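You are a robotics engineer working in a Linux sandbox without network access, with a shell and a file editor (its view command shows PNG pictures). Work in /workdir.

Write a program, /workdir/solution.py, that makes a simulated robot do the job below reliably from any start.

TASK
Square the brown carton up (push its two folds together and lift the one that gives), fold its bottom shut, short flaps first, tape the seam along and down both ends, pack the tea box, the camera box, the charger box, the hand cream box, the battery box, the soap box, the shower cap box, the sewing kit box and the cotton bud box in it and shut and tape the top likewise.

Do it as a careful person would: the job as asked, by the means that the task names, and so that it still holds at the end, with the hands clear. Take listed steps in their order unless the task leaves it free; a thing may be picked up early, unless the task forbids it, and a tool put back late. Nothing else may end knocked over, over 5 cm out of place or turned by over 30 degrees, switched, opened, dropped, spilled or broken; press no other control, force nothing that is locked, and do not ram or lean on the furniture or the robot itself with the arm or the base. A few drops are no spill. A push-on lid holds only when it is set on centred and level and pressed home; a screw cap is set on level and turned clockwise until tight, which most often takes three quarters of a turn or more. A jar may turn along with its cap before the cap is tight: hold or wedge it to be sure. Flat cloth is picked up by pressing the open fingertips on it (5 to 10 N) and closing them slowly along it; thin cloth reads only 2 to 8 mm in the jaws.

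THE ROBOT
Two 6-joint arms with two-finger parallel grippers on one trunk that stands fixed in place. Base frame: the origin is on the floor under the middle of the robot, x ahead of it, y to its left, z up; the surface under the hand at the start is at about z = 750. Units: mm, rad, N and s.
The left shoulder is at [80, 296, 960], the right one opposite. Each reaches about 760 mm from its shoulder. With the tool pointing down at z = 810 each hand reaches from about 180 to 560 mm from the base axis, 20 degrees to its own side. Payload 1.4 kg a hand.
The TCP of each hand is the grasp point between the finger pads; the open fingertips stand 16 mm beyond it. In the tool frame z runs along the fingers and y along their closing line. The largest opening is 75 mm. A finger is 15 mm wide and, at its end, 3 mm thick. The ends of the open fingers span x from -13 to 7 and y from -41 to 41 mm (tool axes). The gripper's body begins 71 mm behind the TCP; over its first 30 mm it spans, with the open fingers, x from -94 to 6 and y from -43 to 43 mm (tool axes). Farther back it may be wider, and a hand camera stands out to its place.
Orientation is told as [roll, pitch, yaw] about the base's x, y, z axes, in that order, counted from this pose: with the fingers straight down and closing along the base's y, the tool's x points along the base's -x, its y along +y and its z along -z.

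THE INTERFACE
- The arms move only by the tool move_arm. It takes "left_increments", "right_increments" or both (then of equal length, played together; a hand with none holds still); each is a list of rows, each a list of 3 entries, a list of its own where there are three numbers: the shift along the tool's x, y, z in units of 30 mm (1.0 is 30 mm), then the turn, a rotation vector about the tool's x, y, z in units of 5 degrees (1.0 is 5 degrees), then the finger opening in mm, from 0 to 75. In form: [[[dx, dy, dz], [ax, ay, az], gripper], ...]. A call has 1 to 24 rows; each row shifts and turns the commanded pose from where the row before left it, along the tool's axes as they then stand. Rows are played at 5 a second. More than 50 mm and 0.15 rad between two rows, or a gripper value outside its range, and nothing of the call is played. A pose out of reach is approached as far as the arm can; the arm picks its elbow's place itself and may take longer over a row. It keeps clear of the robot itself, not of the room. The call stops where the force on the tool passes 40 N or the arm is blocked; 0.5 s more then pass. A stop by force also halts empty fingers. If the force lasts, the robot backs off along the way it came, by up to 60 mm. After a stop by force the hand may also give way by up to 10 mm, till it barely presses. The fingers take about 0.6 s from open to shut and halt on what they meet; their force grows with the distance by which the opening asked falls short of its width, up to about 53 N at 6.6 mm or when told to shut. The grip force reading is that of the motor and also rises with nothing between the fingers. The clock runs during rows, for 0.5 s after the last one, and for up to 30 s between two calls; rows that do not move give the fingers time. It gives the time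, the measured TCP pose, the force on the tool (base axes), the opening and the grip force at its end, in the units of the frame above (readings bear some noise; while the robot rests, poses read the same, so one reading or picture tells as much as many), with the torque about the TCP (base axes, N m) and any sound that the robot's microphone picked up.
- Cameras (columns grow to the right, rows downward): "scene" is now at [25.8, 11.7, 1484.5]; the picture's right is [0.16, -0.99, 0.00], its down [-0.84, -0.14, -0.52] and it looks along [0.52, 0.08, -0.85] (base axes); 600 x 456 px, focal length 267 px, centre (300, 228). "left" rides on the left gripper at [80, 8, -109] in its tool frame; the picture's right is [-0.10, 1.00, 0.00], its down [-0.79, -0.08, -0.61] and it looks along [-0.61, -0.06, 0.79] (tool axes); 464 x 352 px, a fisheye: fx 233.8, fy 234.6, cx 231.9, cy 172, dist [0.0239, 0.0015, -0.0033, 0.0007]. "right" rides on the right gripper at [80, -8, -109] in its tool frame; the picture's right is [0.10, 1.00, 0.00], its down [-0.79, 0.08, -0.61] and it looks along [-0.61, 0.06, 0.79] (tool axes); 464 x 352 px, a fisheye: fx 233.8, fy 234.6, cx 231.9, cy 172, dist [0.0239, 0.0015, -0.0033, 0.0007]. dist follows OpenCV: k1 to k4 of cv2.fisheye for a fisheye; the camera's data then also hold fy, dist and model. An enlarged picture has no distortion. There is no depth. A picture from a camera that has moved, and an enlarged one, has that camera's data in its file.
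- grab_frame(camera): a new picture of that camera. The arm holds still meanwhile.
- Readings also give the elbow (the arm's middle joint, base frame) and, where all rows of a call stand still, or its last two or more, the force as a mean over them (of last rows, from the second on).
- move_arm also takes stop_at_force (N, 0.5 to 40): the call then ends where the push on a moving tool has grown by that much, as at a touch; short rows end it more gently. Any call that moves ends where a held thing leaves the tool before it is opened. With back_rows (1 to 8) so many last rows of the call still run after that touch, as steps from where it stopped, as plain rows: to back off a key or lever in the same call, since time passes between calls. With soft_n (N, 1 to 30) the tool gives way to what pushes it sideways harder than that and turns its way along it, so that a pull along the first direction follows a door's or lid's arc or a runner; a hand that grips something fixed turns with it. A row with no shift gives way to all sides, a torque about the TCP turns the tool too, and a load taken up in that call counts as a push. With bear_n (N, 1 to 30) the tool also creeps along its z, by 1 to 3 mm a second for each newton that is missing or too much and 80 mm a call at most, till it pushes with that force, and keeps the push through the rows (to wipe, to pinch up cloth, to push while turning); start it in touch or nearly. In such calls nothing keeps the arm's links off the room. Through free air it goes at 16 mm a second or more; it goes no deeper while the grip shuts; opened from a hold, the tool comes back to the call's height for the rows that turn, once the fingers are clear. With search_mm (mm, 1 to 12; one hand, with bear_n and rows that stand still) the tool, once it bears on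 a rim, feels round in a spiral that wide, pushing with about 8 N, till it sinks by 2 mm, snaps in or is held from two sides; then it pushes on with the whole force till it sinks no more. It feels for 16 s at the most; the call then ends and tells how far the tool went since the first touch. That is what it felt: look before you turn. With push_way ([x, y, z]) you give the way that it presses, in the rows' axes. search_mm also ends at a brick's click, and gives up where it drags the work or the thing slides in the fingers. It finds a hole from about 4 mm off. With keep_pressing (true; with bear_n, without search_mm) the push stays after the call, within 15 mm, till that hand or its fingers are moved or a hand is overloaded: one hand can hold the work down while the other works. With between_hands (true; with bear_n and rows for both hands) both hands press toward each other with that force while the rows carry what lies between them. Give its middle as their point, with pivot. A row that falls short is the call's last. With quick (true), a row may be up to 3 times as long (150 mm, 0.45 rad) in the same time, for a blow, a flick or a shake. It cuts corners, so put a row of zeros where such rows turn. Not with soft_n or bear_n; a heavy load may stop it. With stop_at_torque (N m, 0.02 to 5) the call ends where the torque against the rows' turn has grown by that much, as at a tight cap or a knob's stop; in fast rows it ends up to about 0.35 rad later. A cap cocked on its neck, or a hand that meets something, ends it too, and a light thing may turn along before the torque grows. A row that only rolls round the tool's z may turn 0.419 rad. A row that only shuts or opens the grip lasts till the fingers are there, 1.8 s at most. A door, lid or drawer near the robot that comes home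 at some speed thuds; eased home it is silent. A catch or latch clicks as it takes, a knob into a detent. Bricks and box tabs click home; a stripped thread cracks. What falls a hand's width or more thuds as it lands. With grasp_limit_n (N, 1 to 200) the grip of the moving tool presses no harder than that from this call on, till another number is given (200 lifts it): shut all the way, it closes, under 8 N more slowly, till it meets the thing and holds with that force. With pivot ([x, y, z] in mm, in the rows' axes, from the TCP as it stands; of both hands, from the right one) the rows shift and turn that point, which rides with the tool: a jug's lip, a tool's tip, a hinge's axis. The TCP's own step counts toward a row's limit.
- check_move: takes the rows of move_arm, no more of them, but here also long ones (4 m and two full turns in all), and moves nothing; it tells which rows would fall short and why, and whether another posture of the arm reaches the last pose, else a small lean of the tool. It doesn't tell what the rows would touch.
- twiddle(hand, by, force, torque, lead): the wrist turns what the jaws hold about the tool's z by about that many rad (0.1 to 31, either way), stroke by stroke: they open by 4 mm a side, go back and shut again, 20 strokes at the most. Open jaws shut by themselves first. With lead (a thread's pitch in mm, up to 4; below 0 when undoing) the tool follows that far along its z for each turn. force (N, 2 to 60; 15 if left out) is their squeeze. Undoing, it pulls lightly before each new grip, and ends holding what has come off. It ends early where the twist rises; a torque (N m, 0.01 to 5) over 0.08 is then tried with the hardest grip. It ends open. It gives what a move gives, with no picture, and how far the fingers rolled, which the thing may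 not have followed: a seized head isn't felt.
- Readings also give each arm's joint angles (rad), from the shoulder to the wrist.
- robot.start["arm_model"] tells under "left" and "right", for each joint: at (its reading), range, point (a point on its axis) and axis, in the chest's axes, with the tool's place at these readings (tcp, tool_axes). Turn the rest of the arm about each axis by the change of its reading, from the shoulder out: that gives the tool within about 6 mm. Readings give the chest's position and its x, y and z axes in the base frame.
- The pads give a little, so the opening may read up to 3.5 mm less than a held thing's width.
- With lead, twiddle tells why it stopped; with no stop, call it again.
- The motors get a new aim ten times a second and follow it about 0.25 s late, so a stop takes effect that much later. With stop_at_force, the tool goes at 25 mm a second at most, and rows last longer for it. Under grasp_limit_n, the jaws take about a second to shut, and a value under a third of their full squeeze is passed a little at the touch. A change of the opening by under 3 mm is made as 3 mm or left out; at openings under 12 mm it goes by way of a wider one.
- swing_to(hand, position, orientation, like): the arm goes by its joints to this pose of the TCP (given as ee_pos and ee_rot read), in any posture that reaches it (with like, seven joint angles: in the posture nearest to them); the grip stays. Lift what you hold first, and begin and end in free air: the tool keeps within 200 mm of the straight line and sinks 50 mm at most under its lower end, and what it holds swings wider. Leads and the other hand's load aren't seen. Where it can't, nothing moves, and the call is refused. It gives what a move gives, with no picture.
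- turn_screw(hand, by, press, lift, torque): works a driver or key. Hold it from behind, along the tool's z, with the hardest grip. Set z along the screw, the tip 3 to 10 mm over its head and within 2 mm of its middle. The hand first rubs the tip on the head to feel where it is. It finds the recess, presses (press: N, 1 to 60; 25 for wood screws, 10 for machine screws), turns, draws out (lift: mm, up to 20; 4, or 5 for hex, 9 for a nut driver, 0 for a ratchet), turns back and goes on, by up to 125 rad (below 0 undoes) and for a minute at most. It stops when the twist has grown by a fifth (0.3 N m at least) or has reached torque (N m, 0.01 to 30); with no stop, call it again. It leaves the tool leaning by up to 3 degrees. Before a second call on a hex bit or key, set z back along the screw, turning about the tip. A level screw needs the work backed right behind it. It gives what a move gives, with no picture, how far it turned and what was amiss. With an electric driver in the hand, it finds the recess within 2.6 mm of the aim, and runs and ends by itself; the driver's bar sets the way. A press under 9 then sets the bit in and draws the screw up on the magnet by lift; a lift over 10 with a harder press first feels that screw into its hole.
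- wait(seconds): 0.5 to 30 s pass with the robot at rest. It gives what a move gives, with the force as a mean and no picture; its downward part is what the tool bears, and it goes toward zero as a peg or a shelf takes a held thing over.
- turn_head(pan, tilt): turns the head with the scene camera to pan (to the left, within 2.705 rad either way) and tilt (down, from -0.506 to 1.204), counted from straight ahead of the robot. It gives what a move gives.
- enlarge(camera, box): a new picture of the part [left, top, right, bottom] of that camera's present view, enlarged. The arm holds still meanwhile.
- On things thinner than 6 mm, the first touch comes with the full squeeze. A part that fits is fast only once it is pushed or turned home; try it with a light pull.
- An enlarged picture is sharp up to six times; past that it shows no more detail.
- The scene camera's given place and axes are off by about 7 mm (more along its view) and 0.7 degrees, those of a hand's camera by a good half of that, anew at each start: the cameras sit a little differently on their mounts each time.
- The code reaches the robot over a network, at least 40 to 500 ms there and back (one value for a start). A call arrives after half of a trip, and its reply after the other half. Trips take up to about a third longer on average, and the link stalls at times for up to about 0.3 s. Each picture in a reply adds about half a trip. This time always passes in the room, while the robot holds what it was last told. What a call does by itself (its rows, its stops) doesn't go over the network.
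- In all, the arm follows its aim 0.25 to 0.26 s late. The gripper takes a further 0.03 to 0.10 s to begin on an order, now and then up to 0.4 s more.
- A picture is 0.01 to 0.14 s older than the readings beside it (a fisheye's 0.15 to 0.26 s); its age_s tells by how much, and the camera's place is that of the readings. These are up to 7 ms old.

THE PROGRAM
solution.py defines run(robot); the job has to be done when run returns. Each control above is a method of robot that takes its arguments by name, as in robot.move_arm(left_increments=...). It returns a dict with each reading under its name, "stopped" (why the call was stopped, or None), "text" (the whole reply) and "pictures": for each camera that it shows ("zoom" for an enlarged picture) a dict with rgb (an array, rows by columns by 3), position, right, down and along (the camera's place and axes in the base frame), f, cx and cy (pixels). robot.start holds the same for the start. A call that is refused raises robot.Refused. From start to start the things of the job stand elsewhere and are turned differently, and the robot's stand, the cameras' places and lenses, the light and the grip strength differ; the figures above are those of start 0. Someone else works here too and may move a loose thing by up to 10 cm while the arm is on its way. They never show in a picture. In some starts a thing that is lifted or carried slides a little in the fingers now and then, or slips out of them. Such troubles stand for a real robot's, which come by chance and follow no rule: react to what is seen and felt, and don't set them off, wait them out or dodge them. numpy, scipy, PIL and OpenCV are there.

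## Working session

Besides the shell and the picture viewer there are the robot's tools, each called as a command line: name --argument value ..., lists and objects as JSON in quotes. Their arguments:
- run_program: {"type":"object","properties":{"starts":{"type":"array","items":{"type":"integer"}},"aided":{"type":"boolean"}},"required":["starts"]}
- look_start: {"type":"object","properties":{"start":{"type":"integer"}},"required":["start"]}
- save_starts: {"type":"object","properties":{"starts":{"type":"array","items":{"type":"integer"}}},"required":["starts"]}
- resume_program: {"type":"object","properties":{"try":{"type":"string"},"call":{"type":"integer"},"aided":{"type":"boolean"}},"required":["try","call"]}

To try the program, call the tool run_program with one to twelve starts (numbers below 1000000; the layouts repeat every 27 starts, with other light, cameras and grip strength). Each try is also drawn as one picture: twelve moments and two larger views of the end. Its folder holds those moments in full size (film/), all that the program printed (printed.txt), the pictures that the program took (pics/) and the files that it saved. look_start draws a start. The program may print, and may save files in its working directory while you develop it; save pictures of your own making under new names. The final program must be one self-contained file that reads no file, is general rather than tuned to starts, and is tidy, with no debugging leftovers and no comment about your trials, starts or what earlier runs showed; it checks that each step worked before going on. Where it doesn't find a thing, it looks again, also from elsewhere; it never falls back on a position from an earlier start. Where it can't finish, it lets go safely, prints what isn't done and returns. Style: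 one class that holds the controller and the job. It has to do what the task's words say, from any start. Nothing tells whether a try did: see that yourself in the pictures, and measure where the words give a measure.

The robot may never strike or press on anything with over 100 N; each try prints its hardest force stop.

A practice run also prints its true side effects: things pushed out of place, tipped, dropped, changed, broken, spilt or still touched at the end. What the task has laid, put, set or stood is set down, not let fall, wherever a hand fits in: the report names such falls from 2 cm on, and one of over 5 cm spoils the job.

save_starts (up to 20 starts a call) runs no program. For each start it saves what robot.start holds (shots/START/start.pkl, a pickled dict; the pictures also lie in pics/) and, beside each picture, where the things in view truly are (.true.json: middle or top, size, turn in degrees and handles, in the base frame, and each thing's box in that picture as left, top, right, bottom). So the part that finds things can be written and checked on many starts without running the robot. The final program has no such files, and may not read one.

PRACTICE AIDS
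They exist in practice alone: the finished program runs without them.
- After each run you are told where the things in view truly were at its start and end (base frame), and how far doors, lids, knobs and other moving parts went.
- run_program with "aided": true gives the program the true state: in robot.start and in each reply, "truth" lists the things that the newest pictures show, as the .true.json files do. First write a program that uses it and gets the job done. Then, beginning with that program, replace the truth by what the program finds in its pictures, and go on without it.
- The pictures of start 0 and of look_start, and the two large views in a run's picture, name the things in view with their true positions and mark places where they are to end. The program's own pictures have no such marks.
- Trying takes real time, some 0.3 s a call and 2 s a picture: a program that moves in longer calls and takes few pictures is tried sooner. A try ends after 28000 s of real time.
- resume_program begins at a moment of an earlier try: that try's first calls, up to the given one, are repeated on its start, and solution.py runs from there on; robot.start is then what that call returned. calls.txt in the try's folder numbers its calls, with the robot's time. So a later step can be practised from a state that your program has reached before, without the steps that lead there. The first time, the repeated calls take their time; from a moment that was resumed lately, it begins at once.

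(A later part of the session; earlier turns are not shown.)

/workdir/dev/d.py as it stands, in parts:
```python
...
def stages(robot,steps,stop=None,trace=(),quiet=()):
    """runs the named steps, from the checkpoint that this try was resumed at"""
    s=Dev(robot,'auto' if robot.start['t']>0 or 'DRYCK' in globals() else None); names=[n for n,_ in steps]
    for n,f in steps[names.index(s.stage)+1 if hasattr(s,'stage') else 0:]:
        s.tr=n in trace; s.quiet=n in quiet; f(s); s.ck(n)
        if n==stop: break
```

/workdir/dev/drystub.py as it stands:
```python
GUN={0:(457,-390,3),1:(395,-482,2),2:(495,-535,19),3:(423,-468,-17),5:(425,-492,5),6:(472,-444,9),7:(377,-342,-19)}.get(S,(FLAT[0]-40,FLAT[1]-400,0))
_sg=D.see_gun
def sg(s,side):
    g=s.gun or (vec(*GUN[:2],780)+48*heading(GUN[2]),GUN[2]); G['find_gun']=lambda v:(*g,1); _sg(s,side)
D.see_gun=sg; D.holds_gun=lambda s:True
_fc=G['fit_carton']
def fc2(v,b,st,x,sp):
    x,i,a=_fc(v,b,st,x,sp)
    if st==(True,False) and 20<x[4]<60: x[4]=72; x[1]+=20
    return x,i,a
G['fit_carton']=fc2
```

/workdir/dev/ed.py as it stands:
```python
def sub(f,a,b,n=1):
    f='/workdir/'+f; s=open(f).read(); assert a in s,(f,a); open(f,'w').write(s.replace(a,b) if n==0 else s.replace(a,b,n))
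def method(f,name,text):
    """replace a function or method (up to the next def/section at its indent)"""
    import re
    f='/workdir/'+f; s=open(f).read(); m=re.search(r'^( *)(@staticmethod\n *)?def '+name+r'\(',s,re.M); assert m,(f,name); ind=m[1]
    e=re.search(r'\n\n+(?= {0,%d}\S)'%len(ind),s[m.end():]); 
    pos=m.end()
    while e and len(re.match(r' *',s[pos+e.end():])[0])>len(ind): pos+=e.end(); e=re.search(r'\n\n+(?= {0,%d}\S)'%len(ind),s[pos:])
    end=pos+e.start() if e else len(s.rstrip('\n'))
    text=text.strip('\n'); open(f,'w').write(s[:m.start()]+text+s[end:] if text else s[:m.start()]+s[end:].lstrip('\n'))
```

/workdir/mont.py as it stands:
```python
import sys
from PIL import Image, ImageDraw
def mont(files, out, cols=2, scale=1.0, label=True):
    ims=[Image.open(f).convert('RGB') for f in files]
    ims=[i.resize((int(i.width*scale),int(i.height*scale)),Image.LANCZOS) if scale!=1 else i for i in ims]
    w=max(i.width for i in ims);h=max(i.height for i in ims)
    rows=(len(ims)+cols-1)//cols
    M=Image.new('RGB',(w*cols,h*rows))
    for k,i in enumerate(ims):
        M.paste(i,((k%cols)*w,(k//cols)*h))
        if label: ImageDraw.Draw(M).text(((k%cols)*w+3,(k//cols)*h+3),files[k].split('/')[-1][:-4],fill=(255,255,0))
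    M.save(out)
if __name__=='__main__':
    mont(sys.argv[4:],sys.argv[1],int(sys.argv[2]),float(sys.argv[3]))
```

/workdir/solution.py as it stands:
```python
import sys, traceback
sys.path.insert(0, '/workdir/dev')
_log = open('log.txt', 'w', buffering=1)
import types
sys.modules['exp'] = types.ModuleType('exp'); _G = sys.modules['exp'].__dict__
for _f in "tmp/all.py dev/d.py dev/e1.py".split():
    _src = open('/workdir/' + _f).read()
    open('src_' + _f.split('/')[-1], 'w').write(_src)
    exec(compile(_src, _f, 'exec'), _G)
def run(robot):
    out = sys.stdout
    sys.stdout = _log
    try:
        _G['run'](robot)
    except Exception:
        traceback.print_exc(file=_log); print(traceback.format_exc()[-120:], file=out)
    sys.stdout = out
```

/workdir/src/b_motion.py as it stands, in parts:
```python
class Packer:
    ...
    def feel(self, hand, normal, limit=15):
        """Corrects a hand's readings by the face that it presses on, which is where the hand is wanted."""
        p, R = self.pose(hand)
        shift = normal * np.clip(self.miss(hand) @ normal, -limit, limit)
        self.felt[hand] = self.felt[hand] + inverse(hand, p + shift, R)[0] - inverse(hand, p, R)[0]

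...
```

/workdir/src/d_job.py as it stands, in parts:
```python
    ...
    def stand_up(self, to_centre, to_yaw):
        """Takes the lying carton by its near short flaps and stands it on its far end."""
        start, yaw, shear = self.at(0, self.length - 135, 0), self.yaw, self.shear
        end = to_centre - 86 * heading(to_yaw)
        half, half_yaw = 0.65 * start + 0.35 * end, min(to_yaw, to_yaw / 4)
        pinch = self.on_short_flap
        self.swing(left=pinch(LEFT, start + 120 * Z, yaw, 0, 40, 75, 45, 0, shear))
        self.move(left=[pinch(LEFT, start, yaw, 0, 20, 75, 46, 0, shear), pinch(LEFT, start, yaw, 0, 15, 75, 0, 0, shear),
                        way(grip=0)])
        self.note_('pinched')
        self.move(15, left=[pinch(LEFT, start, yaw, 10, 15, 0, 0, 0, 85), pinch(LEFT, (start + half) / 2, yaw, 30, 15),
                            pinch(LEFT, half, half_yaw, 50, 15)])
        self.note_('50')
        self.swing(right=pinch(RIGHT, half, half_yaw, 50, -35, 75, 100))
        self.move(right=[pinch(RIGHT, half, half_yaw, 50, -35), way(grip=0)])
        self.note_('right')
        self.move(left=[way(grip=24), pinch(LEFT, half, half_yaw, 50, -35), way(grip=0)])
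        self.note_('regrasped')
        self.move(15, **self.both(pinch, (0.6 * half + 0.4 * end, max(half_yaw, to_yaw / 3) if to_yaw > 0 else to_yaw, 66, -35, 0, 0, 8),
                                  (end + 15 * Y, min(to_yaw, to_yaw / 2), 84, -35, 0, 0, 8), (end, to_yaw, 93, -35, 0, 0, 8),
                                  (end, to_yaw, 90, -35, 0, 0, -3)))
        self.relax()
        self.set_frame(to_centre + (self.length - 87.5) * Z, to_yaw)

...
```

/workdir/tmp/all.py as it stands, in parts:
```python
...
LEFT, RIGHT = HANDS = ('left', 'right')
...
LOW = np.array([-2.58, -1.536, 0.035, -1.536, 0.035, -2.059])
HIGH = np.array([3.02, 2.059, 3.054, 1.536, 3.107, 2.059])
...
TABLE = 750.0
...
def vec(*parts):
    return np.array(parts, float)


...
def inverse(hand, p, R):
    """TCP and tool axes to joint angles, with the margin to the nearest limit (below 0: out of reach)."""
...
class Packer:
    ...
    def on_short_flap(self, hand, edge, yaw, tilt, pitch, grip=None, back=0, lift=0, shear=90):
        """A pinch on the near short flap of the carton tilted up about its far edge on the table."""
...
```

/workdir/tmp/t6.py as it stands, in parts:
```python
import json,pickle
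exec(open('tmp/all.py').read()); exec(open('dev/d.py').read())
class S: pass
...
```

```bash
cd /workdir && cat > tmp/r.py <<'E'
exec(open('dev/off.py').read().split('if __name__')[0])
class K(Packer):
    def __init__(s): s.length=270
k=K()
def m(h,*a,**kw):
    q,mm=inverse(h,*k.on_short_flap(h,*a,**kw)[:2]); w=np.argmin(np.r_[q-LOW,HIGH-q])%6 if mm>=np.minimum(q-LOW,HIGH-q).min()-1e-6 else 's'
    return f'{mm:5.2f}{w}'
for x in (630,537,500,460):
  for y in (-60,-100,-150):
    for yaw in (-8,0,7):
        e=vec(x,y,750); print(x,y,yaw,'L',*[m(LEFT,e,yaw,t,p) for t,p in((0,15),(30,15),(50,15),(50,-35))],'R',m(RIGHT,e,yaw,50,-35),m(RIGHT,e,yaw,50,-35,75,100))
E
python3 tmp/r.py
```

```text
630 -60 -8 L  0.293  1.163 -0.29s  1.153 R  0.922  0.722
630 -60 0 L  0.492  1.063 -0.23s  0.944 R  0.922  0.662
630 -60 7 L  0.424  0.943 -0.22s  0.764 R  0.952  0.662
630 -100 -8 L  0.403  1.103 -0.46s  1.084 R  0.862  0.642
630 -100 0 L  0.574  0.993 -0.42s  0.874 R  0.872  0.612
630 -100 7 L  0.384  0.843 -0.42s  0.694 R  0.912  0.632
630 -150 -8 L  0.543  0.89s -0.69s  1.004 R  0.802  0.572
630 -150 0 L  0.504  0.73s -0.67s  0.804 R  0.842  0.572
630 -150 7 L  0.344  0.51s -0.69s  0.624 R  0.902  0.622
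537 -60 -8 L  0.142  1.012  0.383  0.832 R  0.622  0.564
537 -60 0 L  0.372  0.994  0.353  0.794 R  0.592  0.462
537 -60 7 L  0.244  0.863  0.303  0.604 R  0.602  0.432
537 -100 -8 L  0.302  1.094  0.20s  0.944 R  0.552  0.472
537 -100 0 L  0.344  0.954  0.21s  0.724 R  0.542  0.402
537 -100 7 L  0.244  0.783  0.173  0.544 R  0.572  0.402
537 -150 -8 L  0.502  1.033 -0.07s  0.864 R  0.482  0.392
537 -150 0 L  0.314  0.863 -0.08s  0.654 R  0.502  0.372
537 -150 7 L  0.234  0.653 -0.12s  0.484 R  0.552  0.392
500 -60 -8 L  0.102  0.922  0.443  0.732 R  0.532  0.434
500 -60 0 L  0.274  0.944  0.403  0.724 R  0.492  0.422
500 -60 7 L  0.234  0.803  0.353  0.534 R  0.492  0.382
500 -100 -8 L  0.272  1.044  0.373  0.842 R  0.452  0.452
500 -100 0 L  0.264  0.904  0.323  0.654 R  0.442  0.372
500 -100 7 L  0.234  0.723  0.253  0.474 R  0.452  0.352
500 -150 -8 L  0.404  0.994  0.15s  0.794 R  0.392  0.372
500 -150 0 L  0.254  0.813  0.13s  0.584 R  0.402  0.342
500 -150 7 L  0.234  0.603  0.043  0.424 R  0.442  0.352
460 -60 -8 L  0.132  0.842  0.483  0.632 R  0.462  0.294
460 -60 0 L  0.234  0.883  0.433  0.624 R  0.402  0.422
460 -60 7 L -0.085  0.703  0.363  0.444 R  0.392  0.352
460 -100 -8 L  0.302  0.972  0.423  0.752 R  0.382  0.354
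460 -100 0 L  0.234  0.833  0.363  0.564 R  0.342  0.372
460 -100 7 L -0.075  0.633  0.293  0.394 R  0.352  0.332
460 -150 -8 L  0.304  0.934  0.313  0.704 R  0.312  0.402
460 -150 0 L  0.234  0.753  0.243  0.504 R  0.302  0.271
460 -150 7 L -0.055  0.533  0.153  0.354 R  0.332  0.332
```

```bash
cd /workdir && python3 - <<'E'
import sys; sys.path.insert(0,'dev')
from ed import *
sub('src/d_job.py','half, half_yaw = 0.65 * start + 0.35 * end, min(to_yaw, to_yaw / 4)','half, half_yaw = vec(485, (start[1] + end[1]) / 2, TABLE), min(to_yaw, to_yaw / 7)')
sub('dev/d.py',"s.tr=n in trace;","s.tr=n in trace and 'DRY' not in globals();")
E
for s in 2 7; do python3 dry.py $s 2>&1 | cut -c1-200; done
```

```text
  lean see_gun 886 right [ 12. -12.  -0.]
han:l0 cam:l3 sew:l10 sho:rP18 sho:r17 sho:l12 bat:r20 bat:l12   lean bar 1110 right [-18.   0.   0.]
  tight fold_long_flaps 1143 left 0.0 [375.  55. 942.] [ 35.  18. 164. -88.  69. -79.]
dry ok
bat:l2 sho:r11 sho:l12   lean bar 1110 right [-18.   0.   0.]
  tight fold_long_flaps 1143 left 0.0 [375.  55. 942.] [ 35.  18. 164. -88.  69. -79.]
dry ok
```

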